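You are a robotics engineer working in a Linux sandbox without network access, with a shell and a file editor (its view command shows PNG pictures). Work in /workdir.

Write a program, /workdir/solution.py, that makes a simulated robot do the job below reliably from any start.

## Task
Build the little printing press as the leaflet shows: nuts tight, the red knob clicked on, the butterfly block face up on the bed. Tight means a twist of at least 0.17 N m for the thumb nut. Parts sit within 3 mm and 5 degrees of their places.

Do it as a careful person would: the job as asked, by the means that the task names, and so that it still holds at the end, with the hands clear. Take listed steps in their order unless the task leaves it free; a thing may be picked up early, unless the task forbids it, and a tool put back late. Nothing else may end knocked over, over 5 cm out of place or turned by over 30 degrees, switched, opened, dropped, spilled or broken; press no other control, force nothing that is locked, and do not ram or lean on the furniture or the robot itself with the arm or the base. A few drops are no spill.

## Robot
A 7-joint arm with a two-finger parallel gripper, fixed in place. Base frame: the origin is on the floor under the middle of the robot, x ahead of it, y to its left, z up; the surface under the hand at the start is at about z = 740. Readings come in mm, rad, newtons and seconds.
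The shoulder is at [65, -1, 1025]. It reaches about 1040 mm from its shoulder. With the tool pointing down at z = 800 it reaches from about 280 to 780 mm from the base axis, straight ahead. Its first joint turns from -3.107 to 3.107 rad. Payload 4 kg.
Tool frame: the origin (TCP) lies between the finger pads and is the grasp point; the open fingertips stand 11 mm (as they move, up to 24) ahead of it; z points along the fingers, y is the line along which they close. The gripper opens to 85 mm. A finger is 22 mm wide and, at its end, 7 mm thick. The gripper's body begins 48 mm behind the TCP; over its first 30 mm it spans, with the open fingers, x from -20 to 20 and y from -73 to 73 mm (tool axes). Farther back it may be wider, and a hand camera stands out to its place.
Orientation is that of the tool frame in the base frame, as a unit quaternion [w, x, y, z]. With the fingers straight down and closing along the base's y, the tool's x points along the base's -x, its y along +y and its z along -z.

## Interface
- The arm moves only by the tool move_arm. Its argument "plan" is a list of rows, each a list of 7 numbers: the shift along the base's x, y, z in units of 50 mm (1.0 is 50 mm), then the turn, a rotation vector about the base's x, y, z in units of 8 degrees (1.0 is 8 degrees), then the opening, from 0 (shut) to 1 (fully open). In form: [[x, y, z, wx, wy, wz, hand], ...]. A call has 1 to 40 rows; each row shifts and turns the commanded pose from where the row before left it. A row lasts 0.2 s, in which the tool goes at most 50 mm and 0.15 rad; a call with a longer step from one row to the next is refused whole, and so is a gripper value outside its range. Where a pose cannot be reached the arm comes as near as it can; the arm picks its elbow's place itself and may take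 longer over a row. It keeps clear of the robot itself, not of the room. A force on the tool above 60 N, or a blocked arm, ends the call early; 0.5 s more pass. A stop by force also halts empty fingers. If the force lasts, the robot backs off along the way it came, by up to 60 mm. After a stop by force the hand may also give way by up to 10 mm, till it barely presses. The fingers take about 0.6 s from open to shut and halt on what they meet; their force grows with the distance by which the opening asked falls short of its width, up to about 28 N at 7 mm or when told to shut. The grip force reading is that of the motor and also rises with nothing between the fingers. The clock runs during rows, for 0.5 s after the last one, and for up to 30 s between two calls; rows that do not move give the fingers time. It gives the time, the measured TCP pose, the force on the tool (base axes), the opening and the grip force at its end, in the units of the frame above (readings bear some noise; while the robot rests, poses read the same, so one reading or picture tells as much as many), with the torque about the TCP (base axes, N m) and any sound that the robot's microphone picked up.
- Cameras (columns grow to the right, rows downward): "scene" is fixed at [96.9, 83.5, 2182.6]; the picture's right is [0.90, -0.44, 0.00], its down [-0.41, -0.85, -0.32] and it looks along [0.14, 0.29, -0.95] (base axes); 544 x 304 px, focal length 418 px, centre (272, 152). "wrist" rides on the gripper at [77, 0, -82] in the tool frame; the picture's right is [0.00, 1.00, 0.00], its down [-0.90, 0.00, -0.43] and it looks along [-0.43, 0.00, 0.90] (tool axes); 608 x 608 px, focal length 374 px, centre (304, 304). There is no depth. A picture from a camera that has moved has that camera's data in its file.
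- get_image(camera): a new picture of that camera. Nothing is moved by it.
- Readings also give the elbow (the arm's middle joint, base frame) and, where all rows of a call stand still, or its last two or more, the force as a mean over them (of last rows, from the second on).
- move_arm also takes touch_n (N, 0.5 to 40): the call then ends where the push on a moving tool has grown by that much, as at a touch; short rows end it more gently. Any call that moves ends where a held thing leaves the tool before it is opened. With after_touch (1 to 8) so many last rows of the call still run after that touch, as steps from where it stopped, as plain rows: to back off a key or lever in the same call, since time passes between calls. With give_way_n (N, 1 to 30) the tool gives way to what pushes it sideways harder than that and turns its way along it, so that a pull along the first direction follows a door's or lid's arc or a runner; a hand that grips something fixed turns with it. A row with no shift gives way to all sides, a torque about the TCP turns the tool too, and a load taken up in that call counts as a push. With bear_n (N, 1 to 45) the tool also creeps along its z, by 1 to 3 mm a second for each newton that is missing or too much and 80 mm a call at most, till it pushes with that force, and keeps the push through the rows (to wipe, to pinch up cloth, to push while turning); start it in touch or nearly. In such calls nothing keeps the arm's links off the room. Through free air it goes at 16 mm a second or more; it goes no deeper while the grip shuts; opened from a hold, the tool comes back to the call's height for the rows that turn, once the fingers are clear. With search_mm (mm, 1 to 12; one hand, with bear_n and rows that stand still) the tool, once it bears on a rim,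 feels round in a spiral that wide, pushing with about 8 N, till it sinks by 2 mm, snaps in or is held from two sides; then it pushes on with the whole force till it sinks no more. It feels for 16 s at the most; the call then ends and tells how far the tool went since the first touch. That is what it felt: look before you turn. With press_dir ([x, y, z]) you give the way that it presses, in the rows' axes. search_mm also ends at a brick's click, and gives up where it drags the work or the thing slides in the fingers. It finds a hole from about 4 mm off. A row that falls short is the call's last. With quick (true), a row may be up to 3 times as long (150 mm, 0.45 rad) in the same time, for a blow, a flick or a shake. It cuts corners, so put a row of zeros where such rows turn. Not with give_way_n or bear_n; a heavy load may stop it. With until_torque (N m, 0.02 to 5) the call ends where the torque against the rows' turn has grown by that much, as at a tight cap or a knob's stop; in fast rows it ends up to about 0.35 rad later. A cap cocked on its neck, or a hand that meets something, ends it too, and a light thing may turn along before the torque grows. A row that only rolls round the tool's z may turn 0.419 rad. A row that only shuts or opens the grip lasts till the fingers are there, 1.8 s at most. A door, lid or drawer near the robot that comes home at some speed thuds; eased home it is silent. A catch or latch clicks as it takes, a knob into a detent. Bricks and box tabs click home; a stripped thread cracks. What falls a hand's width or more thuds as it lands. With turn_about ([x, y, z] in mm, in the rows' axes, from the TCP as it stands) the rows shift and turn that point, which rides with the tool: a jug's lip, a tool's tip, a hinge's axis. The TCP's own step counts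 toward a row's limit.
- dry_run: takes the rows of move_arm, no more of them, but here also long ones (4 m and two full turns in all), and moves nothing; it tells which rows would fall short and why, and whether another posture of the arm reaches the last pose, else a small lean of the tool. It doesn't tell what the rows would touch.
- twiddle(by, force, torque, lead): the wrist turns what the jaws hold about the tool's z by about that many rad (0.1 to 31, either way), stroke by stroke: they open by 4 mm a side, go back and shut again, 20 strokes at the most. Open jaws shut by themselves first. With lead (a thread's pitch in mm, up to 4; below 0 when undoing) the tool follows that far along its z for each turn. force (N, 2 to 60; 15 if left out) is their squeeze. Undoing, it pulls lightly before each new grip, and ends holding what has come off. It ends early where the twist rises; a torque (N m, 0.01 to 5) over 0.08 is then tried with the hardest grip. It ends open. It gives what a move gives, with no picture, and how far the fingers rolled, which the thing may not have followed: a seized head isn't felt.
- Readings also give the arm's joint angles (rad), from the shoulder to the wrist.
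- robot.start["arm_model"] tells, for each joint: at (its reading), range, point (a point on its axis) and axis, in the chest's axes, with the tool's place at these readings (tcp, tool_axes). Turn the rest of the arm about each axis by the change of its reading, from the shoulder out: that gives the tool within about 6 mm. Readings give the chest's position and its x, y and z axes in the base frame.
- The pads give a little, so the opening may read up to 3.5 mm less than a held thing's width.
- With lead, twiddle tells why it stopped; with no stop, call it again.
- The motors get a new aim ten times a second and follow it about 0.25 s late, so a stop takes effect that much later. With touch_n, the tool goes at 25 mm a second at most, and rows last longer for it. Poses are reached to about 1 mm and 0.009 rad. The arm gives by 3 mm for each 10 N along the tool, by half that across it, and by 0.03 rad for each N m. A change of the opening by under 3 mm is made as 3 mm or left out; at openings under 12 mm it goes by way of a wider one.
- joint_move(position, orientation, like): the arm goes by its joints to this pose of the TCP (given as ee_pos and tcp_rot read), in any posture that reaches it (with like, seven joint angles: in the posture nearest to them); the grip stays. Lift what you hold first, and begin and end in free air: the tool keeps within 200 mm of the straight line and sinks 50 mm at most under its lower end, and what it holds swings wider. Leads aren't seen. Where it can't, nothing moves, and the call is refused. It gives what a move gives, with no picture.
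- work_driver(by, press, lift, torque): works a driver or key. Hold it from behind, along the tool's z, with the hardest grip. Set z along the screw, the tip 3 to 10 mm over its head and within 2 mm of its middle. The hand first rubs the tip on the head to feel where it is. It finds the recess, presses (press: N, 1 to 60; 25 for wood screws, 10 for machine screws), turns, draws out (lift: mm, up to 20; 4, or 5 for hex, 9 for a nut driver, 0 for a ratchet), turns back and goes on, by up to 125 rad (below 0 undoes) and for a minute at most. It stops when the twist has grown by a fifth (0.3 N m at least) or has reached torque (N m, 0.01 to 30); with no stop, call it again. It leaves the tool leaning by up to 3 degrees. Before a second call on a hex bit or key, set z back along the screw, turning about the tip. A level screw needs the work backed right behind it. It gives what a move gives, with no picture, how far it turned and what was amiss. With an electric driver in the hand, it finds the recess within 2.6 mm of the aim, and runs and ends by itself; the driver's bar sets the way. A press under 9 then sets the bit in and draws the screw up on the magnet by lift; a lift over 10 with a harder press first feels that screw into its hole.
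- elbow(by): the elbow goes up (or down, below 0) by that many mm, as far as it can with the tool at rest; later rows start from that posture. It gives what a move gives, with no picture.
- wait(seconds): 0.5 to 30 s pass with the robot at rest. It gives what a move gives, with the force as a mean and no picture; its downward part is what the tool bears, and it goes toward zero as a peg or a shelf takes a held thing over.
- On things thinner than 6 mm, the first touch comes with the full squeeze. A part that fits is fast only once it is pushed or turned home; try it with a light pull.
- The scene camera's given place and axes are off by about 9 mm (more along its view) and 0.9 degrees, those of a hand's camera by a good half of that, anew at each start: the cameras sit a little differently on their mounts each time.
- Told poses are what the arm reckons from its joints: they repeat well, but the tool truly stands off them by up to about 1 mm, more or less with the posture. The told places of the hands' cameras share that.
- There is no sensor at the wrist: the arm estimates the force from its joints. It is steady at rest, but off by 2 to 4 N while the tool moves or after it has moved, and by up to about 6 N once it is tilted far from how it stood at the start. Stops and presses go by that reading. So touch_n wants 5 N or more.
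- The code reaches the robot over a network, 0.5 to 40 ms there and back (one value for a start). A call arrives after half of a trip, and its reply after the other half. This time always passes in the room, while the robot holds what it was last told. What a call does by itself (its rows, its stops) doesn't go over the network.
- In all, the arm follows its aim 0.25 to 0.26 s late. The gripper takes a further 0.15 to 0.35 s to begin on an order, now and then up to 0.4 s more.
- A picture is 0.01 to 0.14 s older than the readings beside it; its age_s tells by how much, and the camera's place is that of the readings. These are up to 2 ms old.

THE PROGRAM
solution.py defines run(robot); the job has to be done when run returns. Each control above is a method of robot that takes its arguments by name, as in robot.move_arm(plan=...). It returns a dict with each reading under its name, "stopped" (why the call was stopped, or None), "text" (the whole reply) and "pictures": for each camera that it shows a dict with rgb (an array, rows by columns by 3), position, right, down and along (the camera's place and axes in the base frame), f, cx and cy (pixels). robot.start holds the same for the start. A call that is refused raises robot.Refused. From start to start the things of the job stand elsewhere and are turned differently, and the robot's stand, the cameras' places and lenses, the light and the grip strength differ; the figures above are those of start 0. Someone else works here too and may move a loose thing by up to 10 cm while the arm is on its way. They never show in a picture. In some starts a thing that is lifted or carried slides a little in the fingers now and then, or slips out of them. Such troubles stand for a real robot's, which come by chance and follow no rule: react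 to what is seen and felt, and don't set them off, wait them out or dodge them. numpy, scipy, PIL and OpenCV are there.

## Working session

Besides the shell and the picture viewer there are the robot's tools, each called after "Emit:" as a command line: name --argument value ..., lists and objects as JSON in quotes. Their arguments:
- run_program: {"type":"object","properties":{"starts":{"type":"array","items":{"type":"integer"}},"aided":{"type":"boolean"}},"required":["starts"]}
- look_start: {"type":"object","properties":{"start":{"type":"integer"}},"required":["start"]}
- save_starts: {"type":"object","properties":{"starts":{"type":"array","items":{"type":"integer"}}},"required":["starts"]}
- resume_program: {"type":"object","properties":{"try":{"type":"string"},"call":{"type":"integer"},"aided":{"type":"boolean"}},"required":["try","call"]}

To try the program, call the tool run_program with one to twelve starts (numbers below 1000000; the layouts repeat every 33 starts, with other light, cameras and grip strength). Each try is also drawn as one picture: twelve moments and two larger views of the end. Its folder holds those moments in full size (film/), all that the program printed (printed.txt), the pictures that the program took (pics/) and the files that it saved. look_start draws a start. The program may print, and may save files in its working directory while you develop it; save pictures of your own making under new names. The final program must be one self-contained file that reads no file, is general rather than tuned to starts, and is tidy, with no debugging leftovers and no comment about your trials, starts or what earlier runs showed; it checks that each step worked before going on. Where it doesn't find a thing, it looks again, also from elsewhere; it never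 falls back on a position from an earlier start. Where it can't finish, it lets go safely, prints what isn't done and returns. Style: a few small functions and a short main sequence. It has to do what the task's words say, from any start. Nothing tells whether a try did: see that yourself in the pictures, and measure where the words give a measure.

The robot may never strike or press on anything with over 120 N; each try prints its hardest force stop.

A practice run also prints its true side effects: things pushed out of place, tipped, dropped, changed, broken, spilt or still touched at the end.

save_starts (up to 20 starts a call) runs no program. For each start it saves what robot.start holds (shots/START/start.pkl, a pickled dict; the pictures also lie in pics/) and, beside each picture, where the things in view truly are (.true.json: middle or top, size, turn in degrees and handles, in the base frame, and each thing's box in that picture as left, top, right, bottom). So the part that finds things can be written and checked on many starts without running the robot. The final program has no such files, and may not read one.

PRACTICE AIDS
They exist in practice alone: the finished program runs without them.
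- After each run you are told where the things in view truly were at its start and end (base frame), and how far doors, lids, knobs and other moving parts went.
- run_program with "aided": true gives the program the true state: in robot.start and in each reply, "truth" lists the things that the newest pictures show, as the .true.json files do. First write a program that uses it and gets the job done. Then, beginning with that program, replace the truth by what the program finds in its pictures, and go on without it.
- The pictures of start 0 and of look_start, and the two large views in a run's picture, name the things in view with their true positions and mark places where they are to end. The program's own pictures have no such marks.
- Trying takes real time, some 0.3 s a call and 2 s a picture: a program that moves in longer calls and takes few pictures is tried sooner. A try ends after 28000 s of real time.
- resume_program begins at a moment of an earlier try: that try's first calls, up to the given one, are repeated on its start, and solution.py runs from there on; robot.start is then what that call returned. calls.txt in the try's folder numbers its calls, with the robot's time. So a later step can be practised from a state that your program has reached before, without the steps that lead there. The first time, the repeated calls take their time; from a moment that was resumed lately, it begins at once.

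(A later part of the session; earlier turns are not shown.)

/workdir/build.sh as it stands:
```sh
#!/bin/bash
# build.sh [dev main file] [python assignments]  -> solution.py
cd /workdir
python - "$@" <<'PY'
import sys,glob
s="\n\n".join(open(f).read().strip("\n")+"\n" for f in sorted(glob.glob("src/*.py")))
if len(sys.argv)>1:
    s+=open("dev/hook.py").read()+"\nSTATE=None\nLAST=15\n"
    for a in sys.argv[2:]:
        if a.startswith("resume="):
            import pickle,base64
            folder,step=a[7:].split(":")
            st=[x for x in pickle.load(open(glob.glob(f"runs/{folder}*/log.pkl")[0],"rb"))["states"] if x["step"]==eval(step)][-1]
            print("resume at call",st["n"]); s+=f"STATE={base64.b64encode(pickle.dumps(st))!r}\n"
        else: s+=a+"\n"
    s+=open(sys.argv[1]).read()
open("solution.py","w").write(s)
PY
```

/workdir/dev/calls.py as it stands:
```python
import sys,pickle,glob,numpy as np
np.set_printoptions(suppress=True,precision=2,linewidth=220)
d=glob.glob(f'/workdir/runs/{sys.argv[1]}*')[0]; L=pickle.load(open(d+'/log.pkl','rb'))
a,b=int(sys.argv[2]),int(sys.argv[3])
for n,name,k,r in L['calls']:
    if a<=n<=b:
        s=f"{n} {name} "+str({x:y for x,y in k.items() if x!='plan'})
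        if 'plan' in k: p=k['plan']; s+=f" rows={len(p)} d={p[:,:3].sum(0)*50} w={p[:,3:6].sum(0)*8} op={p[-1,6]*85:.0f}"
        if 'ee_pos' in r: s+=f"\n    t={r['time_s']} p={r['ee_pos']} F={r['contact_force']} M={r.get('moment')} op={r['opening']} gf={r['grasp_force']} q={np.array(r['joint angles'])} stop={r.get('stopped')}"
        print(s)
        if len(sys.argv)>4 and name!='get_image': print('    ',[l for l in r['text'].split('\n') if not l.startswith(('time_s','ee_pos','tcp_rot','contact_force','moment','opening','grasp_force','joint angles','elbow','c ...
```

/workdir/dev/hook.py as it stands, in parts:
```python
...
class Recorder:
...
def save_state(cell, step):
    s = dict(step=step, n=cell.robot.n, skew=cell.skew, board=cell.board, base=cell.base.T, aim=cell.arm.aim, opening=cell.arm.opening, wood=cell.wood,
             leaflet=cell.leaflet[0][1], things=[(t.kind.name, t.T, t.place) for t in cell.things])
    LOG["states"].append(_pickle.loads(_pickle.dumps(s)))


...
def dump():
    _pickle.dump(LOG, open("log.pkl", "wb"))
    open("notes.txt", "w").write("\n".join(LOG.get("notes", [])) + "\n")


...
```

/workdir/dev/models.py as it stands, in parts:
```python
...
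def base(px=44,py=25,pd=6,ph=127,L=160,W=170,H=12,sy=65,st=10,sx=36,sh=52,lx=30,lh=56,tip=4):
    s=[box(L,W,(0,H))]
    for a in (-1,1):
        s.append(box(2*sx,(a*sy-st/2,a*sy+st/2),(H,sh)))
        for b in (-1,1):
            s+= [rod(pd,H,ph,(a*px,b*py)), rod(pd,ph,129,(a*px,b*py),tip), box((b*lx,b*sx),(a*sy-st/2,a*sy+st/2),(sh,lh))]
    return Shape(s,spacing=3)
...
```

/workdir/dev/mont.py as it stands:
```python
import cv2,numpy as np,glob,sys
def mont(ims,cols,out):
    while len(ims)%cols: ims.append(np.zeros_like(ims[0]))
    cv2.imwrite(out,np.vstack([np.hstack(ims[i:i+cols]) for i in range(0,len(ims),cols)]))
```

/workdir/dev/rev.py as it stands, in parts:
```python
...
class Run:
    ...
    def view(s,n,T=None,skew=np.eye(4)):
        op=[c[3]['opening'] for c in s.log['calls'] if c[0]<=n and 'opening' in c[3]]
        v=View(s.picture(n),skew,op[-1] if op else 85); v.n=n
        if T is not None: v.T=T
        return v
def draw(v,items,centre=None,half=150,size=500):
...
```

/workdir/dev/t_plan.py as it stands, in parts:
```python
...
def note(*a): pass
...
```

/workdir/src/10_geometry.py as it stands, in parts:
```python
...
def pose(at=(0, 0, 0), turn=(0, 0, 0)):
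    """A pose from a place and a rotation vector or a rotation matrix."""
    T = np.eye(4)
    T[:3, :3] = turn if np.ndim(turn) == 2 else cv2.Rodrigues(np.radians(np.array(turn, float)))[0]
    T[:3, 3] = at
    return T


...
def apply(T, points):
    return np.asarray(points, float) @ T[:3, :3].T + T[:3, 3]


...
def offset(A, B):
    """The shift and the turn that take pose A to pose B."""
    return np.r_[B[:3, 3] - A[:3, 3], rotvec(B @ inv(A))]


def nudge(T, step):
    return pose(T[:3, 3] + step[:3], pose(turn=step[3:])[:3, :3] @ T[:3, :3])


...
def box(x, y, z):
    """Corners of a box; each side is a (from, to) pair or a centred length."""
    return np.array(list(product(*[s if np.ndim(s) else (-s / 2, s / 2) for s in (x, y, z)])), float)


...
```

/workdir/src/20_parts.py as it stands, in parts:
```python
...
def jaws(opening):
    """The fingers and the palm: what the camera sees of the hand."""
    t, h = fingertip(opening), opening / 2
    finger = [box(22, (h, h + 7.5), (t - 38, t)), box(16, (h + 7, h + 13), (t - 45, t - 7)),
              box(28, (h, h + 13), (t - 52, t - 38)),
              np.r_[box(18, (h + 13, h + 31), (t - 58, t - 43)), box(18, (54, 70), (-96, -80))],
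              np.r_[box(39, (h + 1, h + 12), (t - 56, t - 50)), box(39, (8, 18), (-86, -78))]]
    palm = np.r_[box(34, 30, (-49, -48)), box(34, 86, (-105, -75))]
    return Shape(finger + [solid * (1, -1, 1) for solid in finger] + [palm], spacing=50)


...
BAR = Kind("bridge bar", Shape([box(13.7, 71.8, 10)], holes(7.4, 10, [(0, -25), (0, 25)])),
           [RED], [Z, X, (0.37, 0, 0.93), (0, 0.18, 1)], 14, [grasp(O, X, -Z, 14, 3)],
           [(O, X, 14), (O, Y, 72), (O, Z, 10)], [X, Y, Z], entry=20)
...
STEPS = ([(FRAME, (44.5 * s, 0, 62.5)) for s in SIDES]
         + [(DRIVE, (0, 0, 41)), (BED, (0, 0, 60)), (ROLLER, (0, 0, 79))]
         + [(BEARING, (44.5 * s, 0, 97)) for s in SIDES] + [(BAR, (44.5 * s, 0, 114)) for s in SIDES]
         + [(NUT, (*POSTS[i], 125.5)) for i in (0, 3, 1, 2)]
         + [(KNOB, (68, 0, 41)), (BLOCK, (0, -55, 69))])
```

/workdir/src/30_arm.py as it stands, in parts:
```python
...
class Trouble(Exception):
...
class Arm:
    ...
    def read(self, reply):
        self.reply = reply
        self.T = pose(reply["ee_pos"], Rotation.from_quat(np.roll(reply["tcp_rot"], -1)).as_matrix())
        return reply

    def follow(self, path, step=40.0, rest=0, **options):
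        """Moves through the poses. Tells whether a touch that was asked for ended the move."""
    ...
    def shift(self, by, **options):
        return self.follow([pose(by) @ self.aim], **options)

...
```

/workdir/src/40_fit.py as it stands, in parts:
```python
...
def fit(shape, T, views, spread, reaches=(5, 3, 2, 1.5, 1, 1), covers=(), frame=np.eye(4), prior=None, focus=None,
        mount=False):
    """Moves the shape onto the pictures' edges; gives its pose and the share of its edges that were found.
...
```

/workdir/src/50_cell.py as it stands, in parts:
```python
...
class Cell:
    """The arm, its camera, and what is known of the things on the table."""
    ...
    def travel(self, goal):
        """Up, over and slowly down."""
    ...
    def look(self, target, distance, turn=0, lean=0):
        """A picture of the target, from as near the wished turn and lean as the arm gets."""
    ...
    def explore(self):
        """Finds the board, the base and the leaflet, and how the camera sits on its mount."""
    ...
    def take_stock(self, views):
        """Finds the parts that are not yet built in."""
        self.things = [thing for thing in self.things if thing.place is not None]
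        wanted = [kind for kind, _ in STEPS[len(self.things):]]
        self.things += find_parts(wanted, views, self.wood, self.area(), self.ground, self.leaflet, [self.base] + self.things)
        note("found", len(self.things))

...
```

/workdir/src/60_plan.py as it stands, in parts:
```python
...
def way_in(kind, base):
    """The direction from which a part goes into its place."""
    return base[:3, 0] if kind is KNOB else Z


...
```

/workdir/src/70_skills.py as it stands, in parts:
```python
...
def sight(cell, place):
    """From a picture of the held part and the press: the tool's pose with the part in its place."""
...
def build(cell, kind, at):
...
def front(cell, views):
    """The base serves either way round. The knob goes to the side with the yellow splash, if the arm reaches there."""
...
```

```bash
cd /workdir; cut -c1-170 runs/021_start103/notes.txt | grep -v "^[0-9]* t[0-9]* base" | cut -c1-260 | head -120
```

```text
35 t76 calibration 0.66
35 t76 found 15
39 t117 examine side frame side frame 0.76 342 [ 0.1 -0.   0.2] 0
42 t123 last look 0.75 [-0.8 -0.5  0.   0.  -0.  -0.2]
48 t134 held 0.69 [ 0.7 -0.  -0.6  0.   0.2 -0. ] 72.0
50 t137 insert side frame 0 0.8 left 101.6 [ -0.2  -0.1 101.6   0.   -0.1  -0.2] [1.8, 0.8, -1.2]
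52 t142 insert side frame 0 0 left 101.6 [ -0.1  -0.2 101.6   0.   -0.1  -0.2] [1.3, 1.0, -1.5]
54 t142 held 0.68 [ 0.1  0.  -0.  -0.   0.1 -0.1] 72.0
56 t145 insert side frame 1 1.1 left 101.4 [ -0.4  -0.6 101.4   0.1   0.    0.3] [0.6, 0.0, -2.0]
58 t149 insert side frame 1 0 left 101.1 [ -0.2  -0.  101.1   0.3  -0.2   0.3] [0.6, 0.8, -1.7]
60 t150 held 0.66 [-0.1 -0.4 -0.4  0.6  0.  -0.1] 72.0
62 t156 insert side frame 2 1.4 left 0.8 [ 0.1  0.2  0.8 -0.   0.2 -0. ] [-0.9, -0.5, 1.8]
65 t159 SEATED side frame [-0.6  0.3  1.2  0.1  0.1 -0.2] 0.62
69 t168 examine side frame side frame 0.71 292 [ 0.2 -0.1  0.2] 0
72 t173 last look 0.79 [-0.3 -0.7  0.   0.  -0.  -0. ]
78 t185 held 0.7 [ 0.4 -0.  -0.6 -0.   0.1  0.2] 72.0
80 t192 insert side frame 0 0.8 left 0.5 [ 0.5  0.4  0.5 -0.  -0.1 -0.2] [0.4, 0.3, 2.9]
83 t195 SEATED side frame [ 0.9  0.4  0.3  0.3 -0.4 -0.3] 0.68
87 t201 examine drive roller drive roller 0.68 141 [-0.  -0.4 -1.4] 0
90 t209 last look 0.5 [-0.6  0.6  0.   0.   0.   0.1]
97 t219 held 0.56 [ 0.5 -0.1 -2.  -0.   0.6  0.1] 30.0
99 t224 insert drive roller 0 0.8 left 1.8 [ 0.4  0.6  1.8 -0.3 -0.1 -0.1] [0.5, 0.7, 1.7]
102 t228 SEATED drive roller [-0.6  0.6  0.3  0.2  0.4 -0.3] 0.63
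106 t236 examine bed bed 0.72 296 [ 0.3  0.3 -1.2] 0
109 t243 last look 0.62 [-1.3 -0.8  0.  -0.   0.  -0.2]
116 t254 held 0.77 [ 0.  -0.1 -1.7 -0.1  0.  -0.2] 58.1
118 t257 insert bed 0 0.8 left 1.9 [-0.3  0.3  1.9 -0.2  0.2 -0.3] [1.3, 0.1, -1.6]
121 t260 SEATED bed [-0.5  0.3  2.   0.1 -0.1 -0.3] 0.88
125 t268 examine top roller top roller 0.68 145 [-0.1  0.2  0.8] 0
128 t272 last look 0.54 [ 0.1 -0.3 -0.   0.   0.   0.3]
135 t282 held 0.7 [ 0.7 -0.1 -1.1  0.   0.8  0.1] 30.0
137 t286 insert top roller 0 0.8 left 2.4 [ 0.5  0.   2.4 -0.   0.  -0.1] [1.4, 0.1, -2.6]
140 t289 SEATED top roller [ 0.4  0.6  1.1 -0.2 -1.2  0.2] 0.63
146 t302 examine bearing block bearing block 0.61 61 [-0.3 -0.3 -0.2] 1
149 t306 last look 0.63 [ 0.8 -0.6  0.  -0.  -0.  -0.8]
156 t316 held 0.69 [-0.8  0.  -0.  -0.  -0.  -0. ] 20.9
156 t316 guide [ 0.3 -0.6  0.   0.  -0.   1.3]
158 t320 insert bearing block 0 0.8 left -0.3 [-0.3  0.3 -0.3  0.2  0.   0.1] [1.5, 0.3, 1.6]
161 t323 SEATED bearing block [-0.1 -0.3  0.   0.6 -0.4  1. ] 0.79
167 t334 examine bearing block bearing block 0.67 93 [0.2 0.4 1.3] 1
170 t341 last look 0.64 [-0.3  0.5  0.   0.   0.  -0.5]
177 t353 held 0.67 [-0.9  0.  -0.  -0.   0.1  0. ] 20.9
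177 t353 guide [ 0.  -0.5  0.   0.  -0.  -0.5]
179 t356 insert bearing block 0 0.8 left -0.1 [-0.3 -0.3 -0.1  0.3 -0.1 -0. ] [0.8, -0.7, 2.1]
182 t359 SEATED bearing block [-0.3 -0.5  0.2  0.2  0.4 -0.5] 0.85
188 t370 examine bridge bar bridge bar 0.73 198 [-0.2 -0.   0.7] 1
191 t378 last look 0.71 [-0.5  0.5  0.   0.   0.  -0.1]
197 t388 held 0.67 [-0.7  0.1 -0.  -0.  -0.9 -0.1] 13.9
199 t391 insert bridge bar 0 0.8 left 7.7 [-0.3 -0.2  7.7 -0.2  0.2  0. ] [1.0, -1.4, 0.9]
201 t396 insert bridge bar 0 0 left 7.5 [-0.4  0.1  7.5 -0.1  0.3  0.1] [1.5, -1.5, 1.1]
203 t397 held 0.64 [ 0.1  0.1 -0.  -0.  -0.6  0.1] 13.9
205 t399 insert bridge bar 1 1.1 left 7.9 [-0.1 -0.4  7.9  0.2 -0.3  0. ] [1.5, -1.7, 0.6]
207 t404 insert bridge bar 1 0 left 7.5 [-0.1 -0.2  7.5  0.2 -0.2  0. ] [1.9, -1.1, 1.3]
209 t404 held 0.64 [-0.1 -0.  -0.  -0.  -0.9  0. ] 13.9
211 t406 insert bridge bar 2 1.4 left 7.4 [-0.   0.2  7.4 -0.   0.  -0.2] [1.0, -0.8, 0.3]
213 t411 insert bridge bar 2 0 left -0.7 [ 0.2 -0.4 -0.7 -0.2  0.1 -0.1] [-0.5, -2.4, 0.7]
216 t414 SEATED bridge bar [ 0.6 -0.1  0.4  0.7  0.2  0.1] 0.74
222 t425 examine bridge bar bridge bar 0.66 173 [0.1 0.1 1.8] 1
225 t432 last look 0.77 [-0.5 -0.9  0.  -0.   0.  -0. ]
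231 t442 held 0.67 [-0.5  0.1 -0.   0.  -0.7 -0.2] 13.9
233 t446 insert bridge bar 0 0.8 left 7.5 [-0.6 -0.3  7.5  0.1 -0.4 -0.3] [1.3, 0.0, -0.6]
235 t450 insert bridge bar 0 0 left 7.3 [-0.2 -0.4  7.3  0.1 -0.1 -0.3] [1.5, -0.4, -0.1]
237 t451 held 0.65 [-0.1  0.  -0.  -0.  -0.9  0. ] 13.9
239 t453 insert bridge bar 1 1.1 left 7.4 [-0.3 -0.8  7.4 -0.1  0.1  0.2] [-1.0, -1.6, -0.4]
241 t458 insert bridge bar 1 0 left 7.3 [-0.4 -0.7  7.3 -0.1  0.1  0.2] [-0.9, -1.9, 0.0]
243 t459 held 0.63 [-0.  -0.  -0.   0.  -0.6 -0.1] 13.9
245 t461 insert bridge bar 2 1.4 left 7.5 [-0.5 -0.2  7.5  0.1 -0.1  0.3] [-0.1, -1.8, -0.1]
247 t466 insert bridge bar 2 0 left 7.4 [-0.4  0.1  7.4 -0.1  0.2  0.3] [-0.7, -2.5, 0.7]
249 t466 held 0.59 [-0.1 -0.  -0.  -0.  -0.8  0. ] 13.9
251 t468 insert bridge bar 3 1.7 left 7.7 [-0.5 -0.6  7.7  0.1 -0.1 -0.2] [-0.7, -2.3, 1.0]
253 t473 insert bridge bar 3 0 left 7.2 [-0.3 -0.5  7.2  0.3 -0.2 -0.2] [-1.1, -1.7, 1.4]
255 t474 held 0.58 [-0.2 -0.  -0.  -0.  -1.1 -0. ] 13.9
257 t476 insert bridge bar 4 2.0 left 7.1 [-0.7 -0.7  7.1 -0.3  0.3 -0.1] [-2.8, -2.3, 2.4]
259 t481 insert bridge bar 4 0 left 6.9 [-0.5 -0.6  6.9 -0.2  0.2 -0. ] [-2.6, -2.5, 2.2]
261 t482 held 0.58 [-0.2  0.  -0.  -0.  -0.9 -0. ] 13.9
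263 t484 insert bridge bar 5 2.3 left 7.1 [-0.3 -0.7  7.1 -0.3  0.2  0.1] [0.1, -0.2, 0.6]
265 t488 insert bridge bar 5 0 left -0.5 [-0.5 -0.3 -0.5 -0.4  0.3  0.1] [-0.3, -0.8, 1.0]
268 t491 SEATED bridge bar [-0.6  0.1  0.6  0.9  0.3  0.2] 0.73
274 t503 examine thumb nut thumb nut 0.7 98 [-0.3 -0.1  1. ] 1
277 t511 last look 0.65 [-0.6 -0.1  0.  -0.   0.  -0. ]
283 t520 held 0.69 [-1.3  0.1 -0.   0.  -0.2  0. ] 22.8
285 t522 insert thumb nut 0 0.8 left 9.3 [-0.5  0.4  9.3  0.  -0.2 -0.1] [1.6, -0.4, 0.9]
287 t527 insert thumb nut 0 0 left 8.7 [-0.5  0.6  8.7  0.  -0.2 -0.1] [2.3, -0.6, -1.4]
289 t528 held 0.48 [-0.5 -0.1 -0.   0.  -0.8  0. ] 22.3
291 t530 insert thumb nut 1 1.1 left 4.0 [-0.8 -1.   4.  -0.4  0.3 -0. ] [-0.4, -2.6, 1.0]
292 t592 twiddle None ['fingers rolled: 16.057', 'strokes: 6'] [340.6, 389.7, 898.4] [-0.23, 0.06, -0.1]
295 t595 SEATED thumb nut [ 0.6  1.8  0.6 -0.7 -0.6  0. ] 0.54
303 t628 examine thumb nut thumb nut 0.72 100 [-0.   0.6  0.4] 1
306 t635 last look 0.68 [-0.4  0.1  0.   0.   0.  -0. ]
312 t644 held 0.67 [-0.9  0.1 -0.  -0.  -0.3  0. ] 22.3
314 t647 insert thumb nut 0 0.8 left 10.6 [ 0.6  0.4 10.6  0.3 -0.1  0.1] [1.7, 0.3, 0.1]
316 t651 insert thumb nut 0 0 left 5.0 [-0.5 -0.8  5.  -0.   0.1  0.1] [1.6, 0.3, -0.8]
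317 t713 twiddle None ['fingers rolled: 16.057', 'strokes: 6'] [438.9, 363.0, 897.7] [-0.15, 0.32, -0.04]
320 t716 SEATED thumb nut [ 0.8  1.9  0.9  0.2  0.  -0.1] 0.61
321 t718 TROUBLE 11 the arm didn't get to its aim (None)
322 t720 TROUBLE 11 the arm didn't get to its aim (None)
323 t720 TROUBLE 11 the arm didn't get to its aim (None)
324 t721 TROUBLE 11 the arm didn't get to its aim (None)
```

```bash
cd /workdir && grep -B3 -A1 "missed" runs/021_start101/notes.txt | head -12; grep -B4 "missed" runs/021_start105/notes.txt | head -12;  grep -B4 "missed" runs/021_start118/notes.txt | head -12; grep twiddle runs/021_start1{03,18,19}/notes.txt | cut -c1-700
```

```text
59 t144 shift side frame 72 0 5 5
62 t152 last look 0.86 [-0.5 -0.5  0.   0.  -0.   0.2]
65 t157 opening 74.8
67 t160 TROUBLE 1 the fingers missed the side frame
87 t186 found 15
--
91 t214 shift side frame 72 0 5 5
94 t221 last look 0.85 [-0.2 -0.5  0.   0.  -0.   0.1]
97 t226 opening 74.8
99 t229 TROUBLE 1 the fingers missed the side frame
119 t257 found 15
--
39 t113 examine side frame side frame 0.81 305 [-0.  -0.2  0.7] 0
39 t113 shift side frame 72 0 10 10
42 t120 last look 0.76 [-0.  -1.1  0.   0.   0.   0. ]
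45 t125 opening 74.8
47 t128 TROUBLE 0 the fingers missed the side frame
--
71 t184 examine side frame side frame 0.81 304 [-0.  -0.   0.7] 0
71 t184 shift side frame 72 0 10 10
74 t191 last look 0.79 [ 0.2 -0.9  0.   0.  -0.   0. ]
77 t196 opening 75.2
79 t199 TROUBLE 0 the fingers missed the side frame
--
57 t153 examine side frame side frame 0.8 305 [0.1 0.2 0.4] 0
57 t153 shift side frame 72 0 0 0
60 t164 last look 0.8 [-0.3  0.9  0.  -0.  -0.  -0.1]
63 t168 opening 74.9
65 t171 TROUBLE 1 the fingers missed the side frame
runs/021_start103/notes.txt:292 t592 twiddle None ['fingers rolled: 16.057', 'strokes: 6'] [340.6, 389.7, 898.4] [-0.23, 0.06, -0.1]
runs/021_start103/notes.txt:317 t713 twiddle None ['fingers rolled: 16.057', 'strokes: 6'] [438.9, 363.0, 897.7] [-0.15, 0.32, -0.04]
runs/021_start118/notes.txt:405 t850 twiddle None ['fingers rolled: 15.708', 'strokes: 6'] [447.2, 424.8, 899.0] [-0.05, 0.12, 0.06]
runs/021_start119/notes.txt:434 t825 twiddle None ['fingers rolled: 15.882', 'strokes: 6'] [265.7, 475.4, 898.8] [0.15, -0.23, 0.14]
```

```bash
cd /workdir && cat > /tmp/v.py <<'E'
exec(open('/workdir/dev/rev.py').read())
r=Run('021_start103')
print(r.ns)
ims=[]
for n in (197,203,231,261):
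    fs=[f for f in r.fits if any(m==n for m,_ in f[5])]
    v=r.view(n,[T for m,T in fs[-1][5] if m==n][0])
    c=fs[0][3][:3,3]
    ims.append(draw(v,[],c+Z*-5,110,740))
mont(ims,2,'/workdir/pics/a.png')
E
OMP_NUM_THREADS=1 python /tmp/v.py
```

```text
[3, 5, 7, 9, 11, 13, 15, 17, 19, 21, 23, 25, 27, 29, 31, 33, 35, 37, 39, 42, 48, 54, 60, 65, 67, 69, 72, 78, 83, 85, 87, 90, 97, 102, 104, 106, 109, 116, 121, 123, 125, 128, 135, 140, 143, 146, 149, 156, 161, 164, 167, 170, 177, 182, 185, 188, 191, 197, 203, 209, 216, 219, 222, 225, 231, 237, 243, 249, 255, 261, 268, 271, 274, 277, 283, 289, 295, 300, 303, 306, 312, 320, 328]
```

View /workdir/pics/a.png

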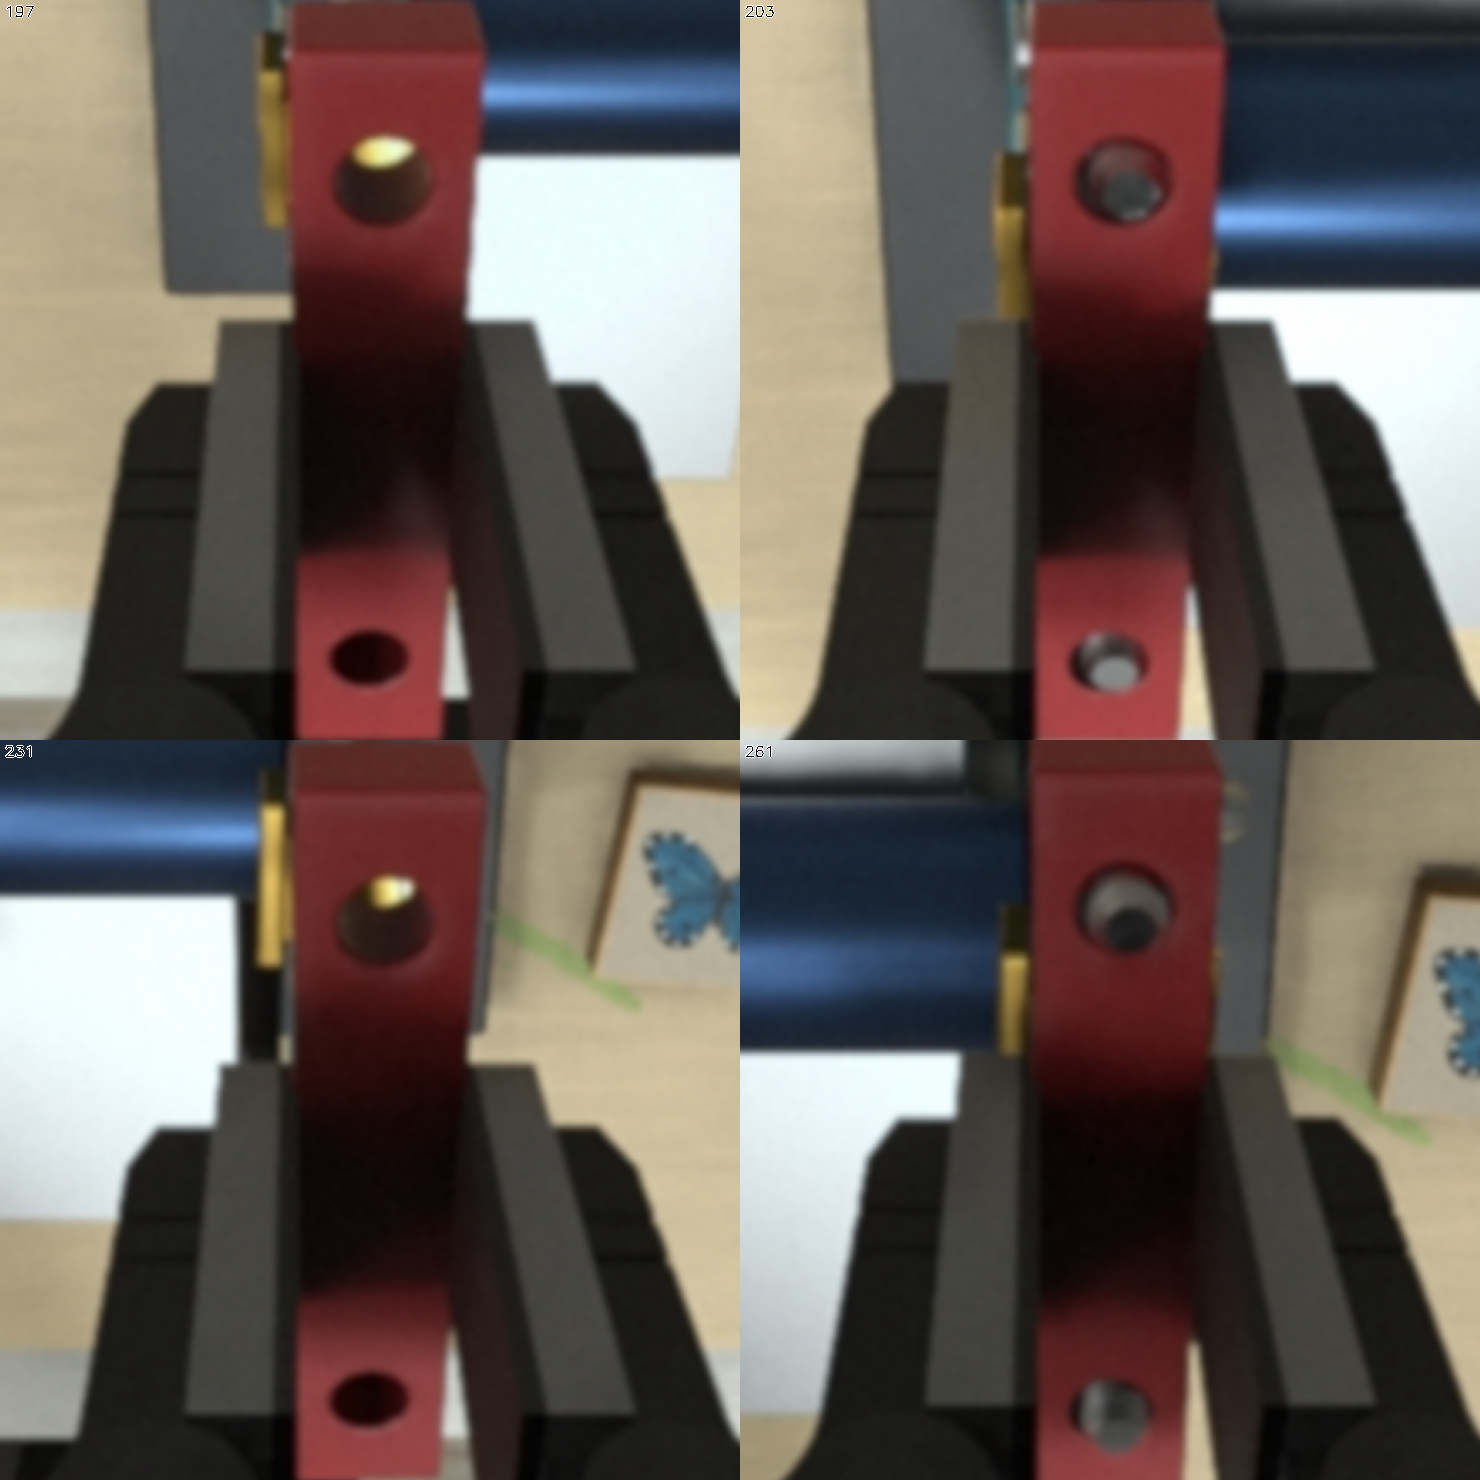

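```bash
cd /workdir && python dev/calls.py 021_start103 316 323 t | cut -c1-330;  python dev/calls.py 021_start103 291 299 | cut -c1-250; grep -v " base " runs/021_start112/notes.txt | sed -n '/bridge bar/,$p' | head -40 | cut -c1-150
```

```text
316 move_arm {'touch_n': 7} rows=1 d=[ 0.    0.   -8.69] w=[ 0.  0. -0.] op=0
    t=651.4 p=[439.6, 362.0, 900.5] F=[1.6, 0.3, -0.8] M=[-0.16, 0.44, -0.07] op=22.3 gf=33.8 q=[ 1.05  0.67  0.5   1.46 -0.34  1.1   0.3 ] stop=stopped in row 1: the force on the tool changed by as much as was asked; the commanded pose now lies on the row's line, as far along as the tool got
     ["joints allow a turn about the tool's z of: [3.84, -3.84]", "stopped in row 1: the force on the tool changed by as much as was asked; the commanded pose now lies on the row's line, as far along as the tool got"]
317 twiddle {'by': 31, 'lead': 1, 'torque': 0.22}
    t=713.3 p=[438.9, 363.0, 897.7] F=[2.7, -0.5, 0.3] M=[-0.15, 0.32, -0.04] op=34.3 gf=0.0 q=[ 1.21  0.74  0.79  1.46 -0.54  1.18 -3.05] stop=None
     ['mean force: [2.86, -0.49, -0.25]', 'fingers rolled: 16.057', 'strokes: 6']
318 move_arm {} rows=3 d=[0. 0. 0.] w=[0. 0. 0.] op=29
    t=714.8 p=[438.9, 363.0, 897.7] F=[2.6, -0.4, 0.4] M=[-0.16, 0.33, -0.05] op=29.3 gf=0.0 q=[ 1.21  0.74  0.79  1.46 -0.54  1.18 -3.05] stop=None
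     ['mean force: [2.63, -0.47, 0.34]', "joints allow a turn about the tool's z of: [0.349, -6.283]"]
319 move_arm {} rows=5 d=[ 0.08  0.48 45.  ] w=[ 0. -0. -0.] op=29
    t=716.4 p=[438.8, 362.6, 942.7] F=[2.7, 0.3, -1.0] M=[-0.14, 0.32, -0.08] op=29.3 gf=0.0 q=[ 1.28  0.73  0.95  1.39 -0.59  1.32 -3.01] stop=None
     ["joints allow a turn about the tool's z of: [0.349, -6.283]"]
320 get_image {'camera': 'wrist'}
321 move_arm {} rows=32 d=[-424.52  240.31  -21.36] w=[   0.75   -0.9  -161.85] op=29
    t=718.3 p=[403.1, 408.9, 939.9] F=[2.2, -0.2, -0.2] M=[-0.06, 0.3, -0.34] op=29.3 gf=0.1 q=[ 1.46  1.36  2.03  1.36 -1.42  2.05 -3.06] stop=None
     ['out of reach, approached as far as the arm can: row 5 (row 5: joint 6, 7 at its end (1 is at the shoulder); short by 3.0 mm and 0.017 rad)', "joints allow a turn about the tool's z of: [0.0, -6.283]"]
322 move_arm {} rows=2 d=[ 0.    0.   71.72] w=[0. 0. 0.] op=85
    t=719.5 p=[403.3, 407.0, 963.8] F=[1.2, 0.4, -0.3] M=[-0.22, 0.13, -0.36] op=84.7 gf=0.1 q=[ 1.46  1.3   2.01  1.33 -1.38  2.05 -3.06] stop=None
     ['out of reach, approached as far as the arm can: row 1 (row 1: joint 6, 7 at its end (1 is at the shoulder); short by 13.0 mm and 0.0 rad)', "joints allow a turn about the tool's z of: [0.0, -6.283]"]
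323 move_arm {} rows=1 d=[ 0.    0.   34.66] w=[-0. -0. -0.] op=85
    t=720.3 p=[402.8, 405.4, 973.9] F=[2.3, 0.2, 0.0] M=[-0.25, 0.3, -0.28] op=84.7 gf=0.2 q=[ 1.46  1.28  2.02  1.33 -1.37  2.06 -3.05] stop=None
     ['out of reach, approached as far as the arm can: row 1 (row 1: joint 6, 7 at its end (1 is at the shoulder); short by 24.0 mm and 0.0 rad)', "joints allow a turn about the tool's z of: [0.0, -6.283]"]
291 move_arm {'touch_n': 7} rows=1 d=[  0.     0.   -12.69] w=[-0.  0.  0.] op=0
    t=530.0 p=[341.6, 390.0, 900.9] F=[-0.4, -2.6, 1.0] M=[-0.04, -0.02, -0.19] op=22.3 gf=33.5 q=[ 1.22  0.56  0.41  1.63 -0.25  0.99  0.07] stop=stopped in row 1: the force on the tool changed by as much as was asked; the commanded pose now lies on
292 twiddle {'by': 31, 'lead': 1, 'torque': 0.22}
    t=592.3 p=[340.6, 389.7, 898.4] F=[1.3, 0.6, -0.6] M=[-0.23, 0.06, -0.1] op=34.3 gf=0.0 q=[ 1.56  0.72  1.03  1.66 -0.66  1.14 -3.06] stop=None
293 move_arm {} rows=3 d=[0. 0. 0.] w=[0. 0. 0.] op=29
    t=593.8 p=[340.6, 389.7, 898.4] F=[1.4, 0.5, -0.7] M=[-0.23, 0.08, -0.11] op=29.3 gf=0.1 q=[ 1.56  0.72  1.03  1.66 -0.66  1.14 -3.06] stop=None
294 move_arm {} rows=5 d=[-0.66 -0.33 44.99] w=[ 0.  0. -0.] op=29
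    t=595.4 p=[339.6, 389.0, 943.0] F=[1.3, -0.1, -0.6] M=[-0.04, 0.13, -0.17] op=29.3 gf=0.1 q=[ 1.62  0.7   1.15  1.59 -0.66  1.27 -3.06] stop=None
295 get_image {'camera': 'wrist'}
296 move_arm {} rows=2 d=[ 0.    0.   68.23] w=[ 0.  0. -0.] op=29
    t=596.4 p=[339.3, 389.1, 1011.4] F=[0.8, 0.6, -0.3] M=[-0.02, 0.11, -0.11] op=29.3 gf=0.1 q=[ 1.67  0.68  1.32  1.46 -0.66  1.48 -3.06] stop=None
297 joint_move {'position': [339.7148275846545, 389.23043849683955, 1011.4930300299675], 'orientation': [0.00825190457350307, -0.22105106178782674, 0.9752252725933532, 0.002000462097627391], 'like': [0.9476724702407464, 0.3490658503988659, 0.0, 1.483
    t=613.4 p=[339.8, 389.2, 1011.5] F=[0.8, 0.3, -0.1] M=[-0.29, 0.06, -0.16] op=29.3 gf=0.1 q=[ 0.9   0.43 -0.08  1.43  0.05  1.28  2.6 ] stop=None
298 move_arm {} rows=31 d=[  44.3  -262.36  -90.16] w=[   1.88    1.07 -236.46] op=29
    t=620.1 p=[384.0, 126.0, 921.7] F=[1.6, 0.5, 0.0] M=[-0.29, 0.16, -0.27] op=29.3 gf=0.0 q=[ 1.08  0.33  0.9   2.03 -0.32  0.93 -0.55] stop=None
299 move_arm {} rows=7 d=[  0.02   0.21 -60.32] w=[ 0.04  0.02 -0.05] op=29
    t=622.0 p=[383.7, 126.7, 860.9] F=[1.7, 1.2, 0.8] M=[-0.22, 0.08, -0.04] op=29.3 gf=0.0 q=[ 0.98  0.46  0.82  2.12 -0.48  0.76 -0.39] stop=None
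195 t383 examine bridge bar bridge bar 0.85 154 [ 0.5 -0.7  2.7] 90
195 t383 shift bridge bar 72 90 10 10
198 t391 last look 0.89 [ 0.  -0.7  0.   0.  -0.   0. ]
205 t404 held 0.83 [ 0.   0.1 -0.  -0.   0.2  0. ] 72.0
214 t420 examine bridge bar bridge bar 0.81 229 [-1.1  0.5  1.8] 90
214 t420 shift bridge bar 72 90 0 0
217 t428 last look 0.87 [ 1.2 -0.6  0.  -0.  -0.  -0.1]
224 t438 held 0.87 [-0.1  0.1 -0.   0.   0.6 -0.1] 72.0
233 t454 examine bridge bar bridge bar 0.8 223 [-0.9  0.7  0.9] 89
233 t454 shift bridge bar 72 90 0 0
236 t464 last look 0.89 [ 0.8 -0.5  0.  -0.  -0.   0. ]
243 t474 held 0.87 [-0.5  0.  -0.  -0.1  1.4  0.1] 72.0
252 t491 examine bridge bar bridge bar 0.8 223 [-1.   0.7  1.2] 90
252 t491 shift bridge bar 72 90 0 0
255 t500 last look 0.88 [ 0.9 -0.4  0.  -0.  -0.  -0.1]
262 t510 held 0.84 [-0.3 -0.  -0.   0.   0.6 -0.1] 72.0
271 t527 examine bridge bar bridge bar 0.81 232 [-1.2  0.5  0.9] 90
271 t527 shift bridge bar 72 90 0 0
274 t536 last look 0.88 [ 0.8 -0.2  0.   0.   0.  -0. ]
281 t546 held 0.83 [-0.6  0.  -0.   0.   0.8 -0. ] 72.0
284 t551 TROUBLE 7 the bridge bar can't be brought to hand
304 t577 found 15
310 t599 examine bridge bar bridge bar 0.83 247 [ 0.4  0.2 -0.5] 90
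310 t599 shift bridge bar 72 90 0 0
313 t609 last look 0.88 [ 0.6 -0.6  0.  -0.  -0.   0.2]
320 t619 held 0.84 [-0.4  0.  -0.  -0.  -0.2  0. ] 72.0
329 t635 examine bridge bar bridge bar 0.82 241 [-1.1  0.8  1.4] 90
329 t635 shift bridge bar 72 90 0 0
332 t645 last look 0.87 [ 1.1 -0.5  0.  -0.  -0.   0.1]
339 t655 held 0.86 [-0.5  0.  -0.   0.   0.7 -0. ] 72.0
348 t672 examine bridge bar bridge bar 0.82 237 [-1.   0.7  1. ] 90
348 t672 shift bridge bar 72 90 0 0
351 t681 last look 0.88 [ 1.1 -0.5  0.  -0.  -0.  -0. ]
358 t691 held 0.81 [-0.1  0.  -0.  -0.1  0.8  0.1] 72.0
367 t707 examine bridge bar bridge bar 0.83 251 [-0.8  0.6  1.6] 90
367 t707 shift bridge bar 72 90 0 0
370 t716 last look 0.88 [ 1.1 -0.5  0.  -0.  -0.   0.1]
377 t726 held 0.84 [ 0.1 -0.  -0.   0.   0.6 -0. ] 72.0
386 t743 examine bridge bar bridge bar 0.83 245 [-0.6  0.4  1.5] 90
386 t743 shift bridge bar 72 90 0 0
```

```bash
cd /workdir && for s in 118 119 112; do echo == $s; grep -v " base " runs/021_start$s/notes.txt | awk '/examine/{n=$4" "$5} /last look/{getline; if($3=="held") print n, $0}' | cut -c1-100 | head -16; done; for s in 118 119 112; do echo == $s; grep insert runs/021_start$s/notes.txt | awk '{for(i=1;i<=NF;i++) if($i=="left") printf "%s:%s ", substr($4,1,3), $(i+1)}'; echo; done
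```

```text
== 118
side frame 48 t134 held 0.73 [-0.4  0.1 -0.4 -0.   0.2  0.1] 72.0
side frame 100 t265 held 0.78 [ 0.1  0.5 -0.3 -0.   0.3  0.3] 74.4
side frame 116 t295 held 0.74 [ 0.5  0.2  0.  -0.1  0.6  0.1] 72.0
drive roller 135 t329 held 0.76 [ 0.2  0.2 -0.8  0.   0.6  0.1] 30.1
bed bed 154 t363 held 0.86 [ 0.8 -0.  -1.1  0.   0.4 -0.1] 57.9
top roller 179 t400 held 0.74 [ 0.7  0.1 -1.1  0.   0.6 -0. ] 30.1
bearing block 200 t437 held 0.75 [-0.6  0.1  0.  -0.   0.  -0. ] 20.8
bearing block 221 t482 held 0.73 [-1.3  0.  -0.  -0.  -0.3  0. ] 20.8
bearing block 240 t512 held 0.79 [-0.   0.1  0.   0.  -0.3  0. ] 20.8
bridge bar 260 t545 held 0.78 [-0.2  0.1 -0.   0.  -0.3 -0.1] 14.1
bridge bar 338 t668 held 0.77 [-0.4  0.1 -0.   0.  -0.5 -0.3] 14.1
bridge bar 362 t720 held 0.82 [-0.3  0.  -0.  -0.  -0.2 -0. ] 14.1
bridge bar 380 t749 held 0.79 [ 0.   0.1 -0.   0.  -0.1 -0. ] 14.1
thumb nut 402 t785 held 0.76 [-0.6  0.1 -0.  -0.  -0.2  0. ] 22.7
== 119
side frame 47 t130 held 0.75 [-0.  -0.2 -0.5 -0.1  0.4 -0. ] 72.2
side frame 65 t168 held 0.8 [ 0.4 -0.1 -0.1 -0.1  1.1  0.1] 72.2
drive roller 90 t210 held 0.73 [ 0.6 -0.1 -1.   0.   0.8  0. ] 30.0
bed bed 109 t247 held 0.84 [ 0.1 -0.1 -1.1 -0.   0.4 -0. ] 58.1
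top roller 128 t276 held 0.75 [ 0.8 -0.1 -0.8 -0.   1.  -0. ] 30.0
bearing block 149 t314 held 0.74 [-1.1 -0.2  0.   0.  -0.   0. ] 20.7
bearing block 170 t351 held 0.75 [-0.5 -0.1 -0.   0.  -0.  -0.1] 21.5
bearing block 189 t388 held 0.77 [-0.7 -0.2 -0.  -0.  -0.1 -0. ] 21.5
bearing block 208 t422 held 0.76 [-0.4 -0.1  0.  -0.  -0.1  0.1] 20.7
bridge bar 229 t457 held 0.84 [-0.4 -0.3 -0.  -0.  -0.  -0.1] 14.1
bridge bar 247 t487 held 0.73 [-0.7 -0.1 -0.  -0.  -0.2  0.1] 14.1
bridge bar 299 t560 held 0.73 [-0.6 -0.1 -0.  -0.  -0.4  0. ] 14.1
bridge bar 377 t680 held 0.77 [-0.7 -0.2 -0.   0.  -0.2  0. ] 14.1
thumb nut 429 t756 held 0.74 [-0.5 -0.1 -0.  -0.  -0.1  0. ] 22.6
== 112
side frame 48 t130 held 0.81 [ 0.2  0.1 -0.3 -0.1  0.3 -0.1] 72.0
side frame 66 t165 held 0.77 [ 0.5 -0.  -0.1 -0.   0.6  0.2] 72.0
drive roller 85 t198 held 0.77 [ 0.4  0.1 -1.6 -0.   0.6 -0.1] 30.0
bed bed 104 t233 held 0.88 [-0.1  0.1 -1.2  0.   0.2  0.1] 58.0
top roller 123 t260 held 0.78 [ 0.2  0.  -1.4 -0.   0.9 -0.1] 30.0
bearing block 144 t298 held 0.67 [-0.3  0.2  0.   0.1 -0.2 -0.1] 21.2
bearing block 163 t328 held 0.76 [-0.4 -0.1  0.   0.  -0.1 -0.1] 21.2
bearing block 184 t364 held 0.76 [-0.2  0.   0.  -0.  -0.5  0.1] 21.2
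bridge bar 205 t404 held 0.83 [ 0.   0.1 -0.  -0.   0.2  0. ] 72.0
bridge bar 224 t438 held 0.87 [-0.1  0.1 -0.   0.   0.6 -0.1] 72.0
bridge bar 243 t474 held 0.87 [-0.5  0.  -0.  -0.1  1.4  0.1] 72.0
bridge bar 262 t510 held 0.84 [-0.3 -0.  -0.   0.   0.6 -0.1] 72.0
bridge bar 281 t546 held 0.83 [-0.6  0.  -0.   0.   0.8 -0. ] 72.0
bridge bar 320 t619 held 0.84 [-0.4  0.  -0.  -0.  -0.2  0. ] 72.0
bridge bar 339 t655 held 0.86 [-0.5  0.  -0.   0.   0.7 -0. ] 72.0
bridge bar 358 t691 held 0.81 [-0.1  0.  -0.  -0.1  0.8  0.1] 72.0
== 118
sid:0.3 sid:0.1 dri:1.5 bed:3.4 bed:3.4 bed:0.7 top:1.7 bea:-0.2 bea:-0.2 bri:7.7 bri:7.6 bri:7.5 bri:7.4 bri:7.7 bri:7.6 bri:7.6 bri:7.6 bri:7.7 bri:7.6 bri:7.7 bri:7.6 bri:7.6 bri:-1.0 bri:7.2 bri:-0.6 thu:5.3 
== 119
sid:0.5 sid:101.1 sid:101.1 sid:0.4 dri:2.1 bed:1.3 top:2.3 bea:-0.3 bea:-0.1 bri:18.4 bri:7.8 bri:7.8 bri:7.8 bri:7.8 bri:7.6 bri:7.6 bri:7.4 bri:7.5 bri:7.5 bri:7.4 bri:0.1 bri:19.3 bri:7.8 bri:7.8 bri:7.6 bri:7.6 bri:7.6 bri:7.9 bri:7.8 bri:7.7 bri:7.8 bri:7.8 bri:7.5 bri:8.0 bri:6.9 bri:7.7 bri:7.7 bri:7.5 bri:7.5 bri:7.5 bri:7.5 bri:7.6 bri:7.4 bri:7.7 bri:-0.6 thu:9.7 thu:4.6 
== 112
sid:0.5 sid:-0.1 dri:1.6 bed:1.3 top:2.1 bea:-0.1 bea:-0.3 
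```

```bash
cd /workdir && python - <<'E'
def sub(f,a,b):
    s=open(f).read(); assert s.count(a)==1,(f,a,s.count(a)); open(f,'w').write(s.replace(a,b))
sub('src/20_parts.py','box(39, (h + 1, h + 12), (t - 56, t - 50))','box(39, (h - 2, h + 12), (t - 56, t - 46))')
E
cat > dev/m.py <<'E'
NOT_TIGHT = False
def tail(r): return [l for l in r["text"].split("\n") if not l.startswith(('time_s','ee_pos','tcp_rot','contact_force','moment','opening','grasp_force','joint angles','elbow','chest','joints allow'))]

def see_held(cell, view):
    kind, T = cell.held.kind, view.tool @ cell.hold
    U, quality = fit(kind.shape, T, [view], (2, 0.3, 0.02, 0.02, 0.02, 0.2), (8, 6, 4, 3, 2, 1.5, 1, 1), frame=view.tool)
    note("held", round(quality, 2), np.round(offset(cell.hold, inv(view.tool) @ U), 1), cell.arm.reply["opening"])
    cell.held.T, cell.hold = U, inv(view.tool) @ U

def search(arm, way=Z, radius=3):
    r = arm.read(arm.robot.move_arm(plan=[[0, 0, 0, 0, 0, 0, 0]] * 3, bear_n=9, search_mm=radius, press_dir=(-way).tolist()))
    arm.aim = arm.T
    return r

def insert(cell, place, enough):
    arm, kind = cell.arm, cell.held.kind
    way, left = way_in(kind, cell.base.T), kind.entry
    cell.travel(pose(way * (kind.entry + 20)) @ cell.base.T @ place @ inv(cell.hold))
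    tool = sight(cell, place)
    B = cell.base.T[:3, :3]
    def rel(): 
        d = offset(tool, arm.T); return np.round(np.r_[d[:3] @ B, d[3:] @ B], 2)
    if kind is BAR and place[0, 3] < 0:
        for x, y in product(np.arange(-1.6, 1.61, 0.8), np.arange(-1.6, 1.61, 0.8)):
            T = pose(B @ (x, y, 0)) @ tool
            arm.follow([pose(way * 11) @ T] if left < 12 else [pose(way * 23) @ T], step=5, rest=1)
            a = rel()
            arm.shift(way * (way @ offset(arm.T, tool)[:3] + 3), touch_n=7)
            left = rel()[2]
            note("probe", round(x, 1), round(y, 1), a, rel(), arm.reply["contact_force"])
            arm.follow([pose(way * (11 if left < 12 else 23)) @ T], step=8)
        for x, y, yaw in [(1.5, 0, 0), (-1.5, 0, 0), (0, 1.5, 0), (0, -1.5, 0), (0, 0, 1.5), (1, 1, -1), (-2.5, 2, 0)]:
            T = nudge(tool, np.r_[B @ (x, y, 0), 0, 0, yaw])
            arm.follow([pose(way * 25) @ tool, pose(way * 23) @ T], step=8, rest=1)
            arm.shift(way * (way @ offset(arm.T, tool)[:3] - 1), touch_n=7)
            note("before", x, y, yaw, rel())
            for _ in range(2):
                if rel()[2] > 2.5:
                    r = search(arm)
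                    note("search", rel(), r["contact_force"], tail(r))
            arm.shift(way * (25 - rel()[2]), step=8)
        tool = sight(cell, place); left = kind.entry
    arm.follow([pose(way * (left + 3)) @ tool], step=5, rest=1)
    for attempt in range(4):
        arm.shift(way * (way @ offset(arm.T, tool)[:3] - 1), touch_n=7)
        left = way @ offset(tool, arm.T)[:3]
        note("insert", kind.name, attempt, rel(), arm.reply["contact_force"])
        if left < enough:
            return tool
        r = search(arm, way)
        note("search", rel(), r["contact_force"], tail(r))
    raise Trouble(f"the {kind.name} doesn't go into its place")

def tighten(cell):
    arm = cell.arm
    start = arm.T
    for i in range(6):
        reply = arm.read(cell.robot.twiddle(by=(6, 10, 31, 31, 31, 31)[i], lead=1, torque=0.22))
        note("twiddle", reply["stopped"], tail(reply), reply["ee_pos"], reply["moment"], reply["joint angles"], np.round(offset(start, arm.T), 1))
        arm.aim, arm.opening = arm.T, reply["opening"]
        roll = arm.reply["joint angles"][6]
        arm.follow([arm.aim @ pose(turn=-Z * a) for a in np.linspace(0, np.degrees(1.5 - roll), 5)[1:]], rest=1)
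        note("rolled", arm.reply["joint angles"])
        if len(tail(reply)) > 3 or reply["stopped"]:
            return

def run(robot):
    cell = Cell(Recorder(robot))
    try:
        views = cell.explore()
        cell.base.T = front(cell, views)
        cell.take_stock(views)
        del views
        for i, (kind, at) in list(enumerate(STEPS)):
            if i in (10, 11, 12): continue
            save_state(cell, i)
            try:
                build(cell, kind, at)
            except Trouble as why:
                note("TROUBLE", i, why); print(i, why)
                if cell.held: break
        save_state(cell, 99)
        cell.look(apply(cell.base.T, Z * 60), 260)
    except Exception:
        note(_tb.format_exc()); print(_tb.format_exc()[-500:])
    dump()
E
./build.sh dev/m.py
```

```text
(no output)
```

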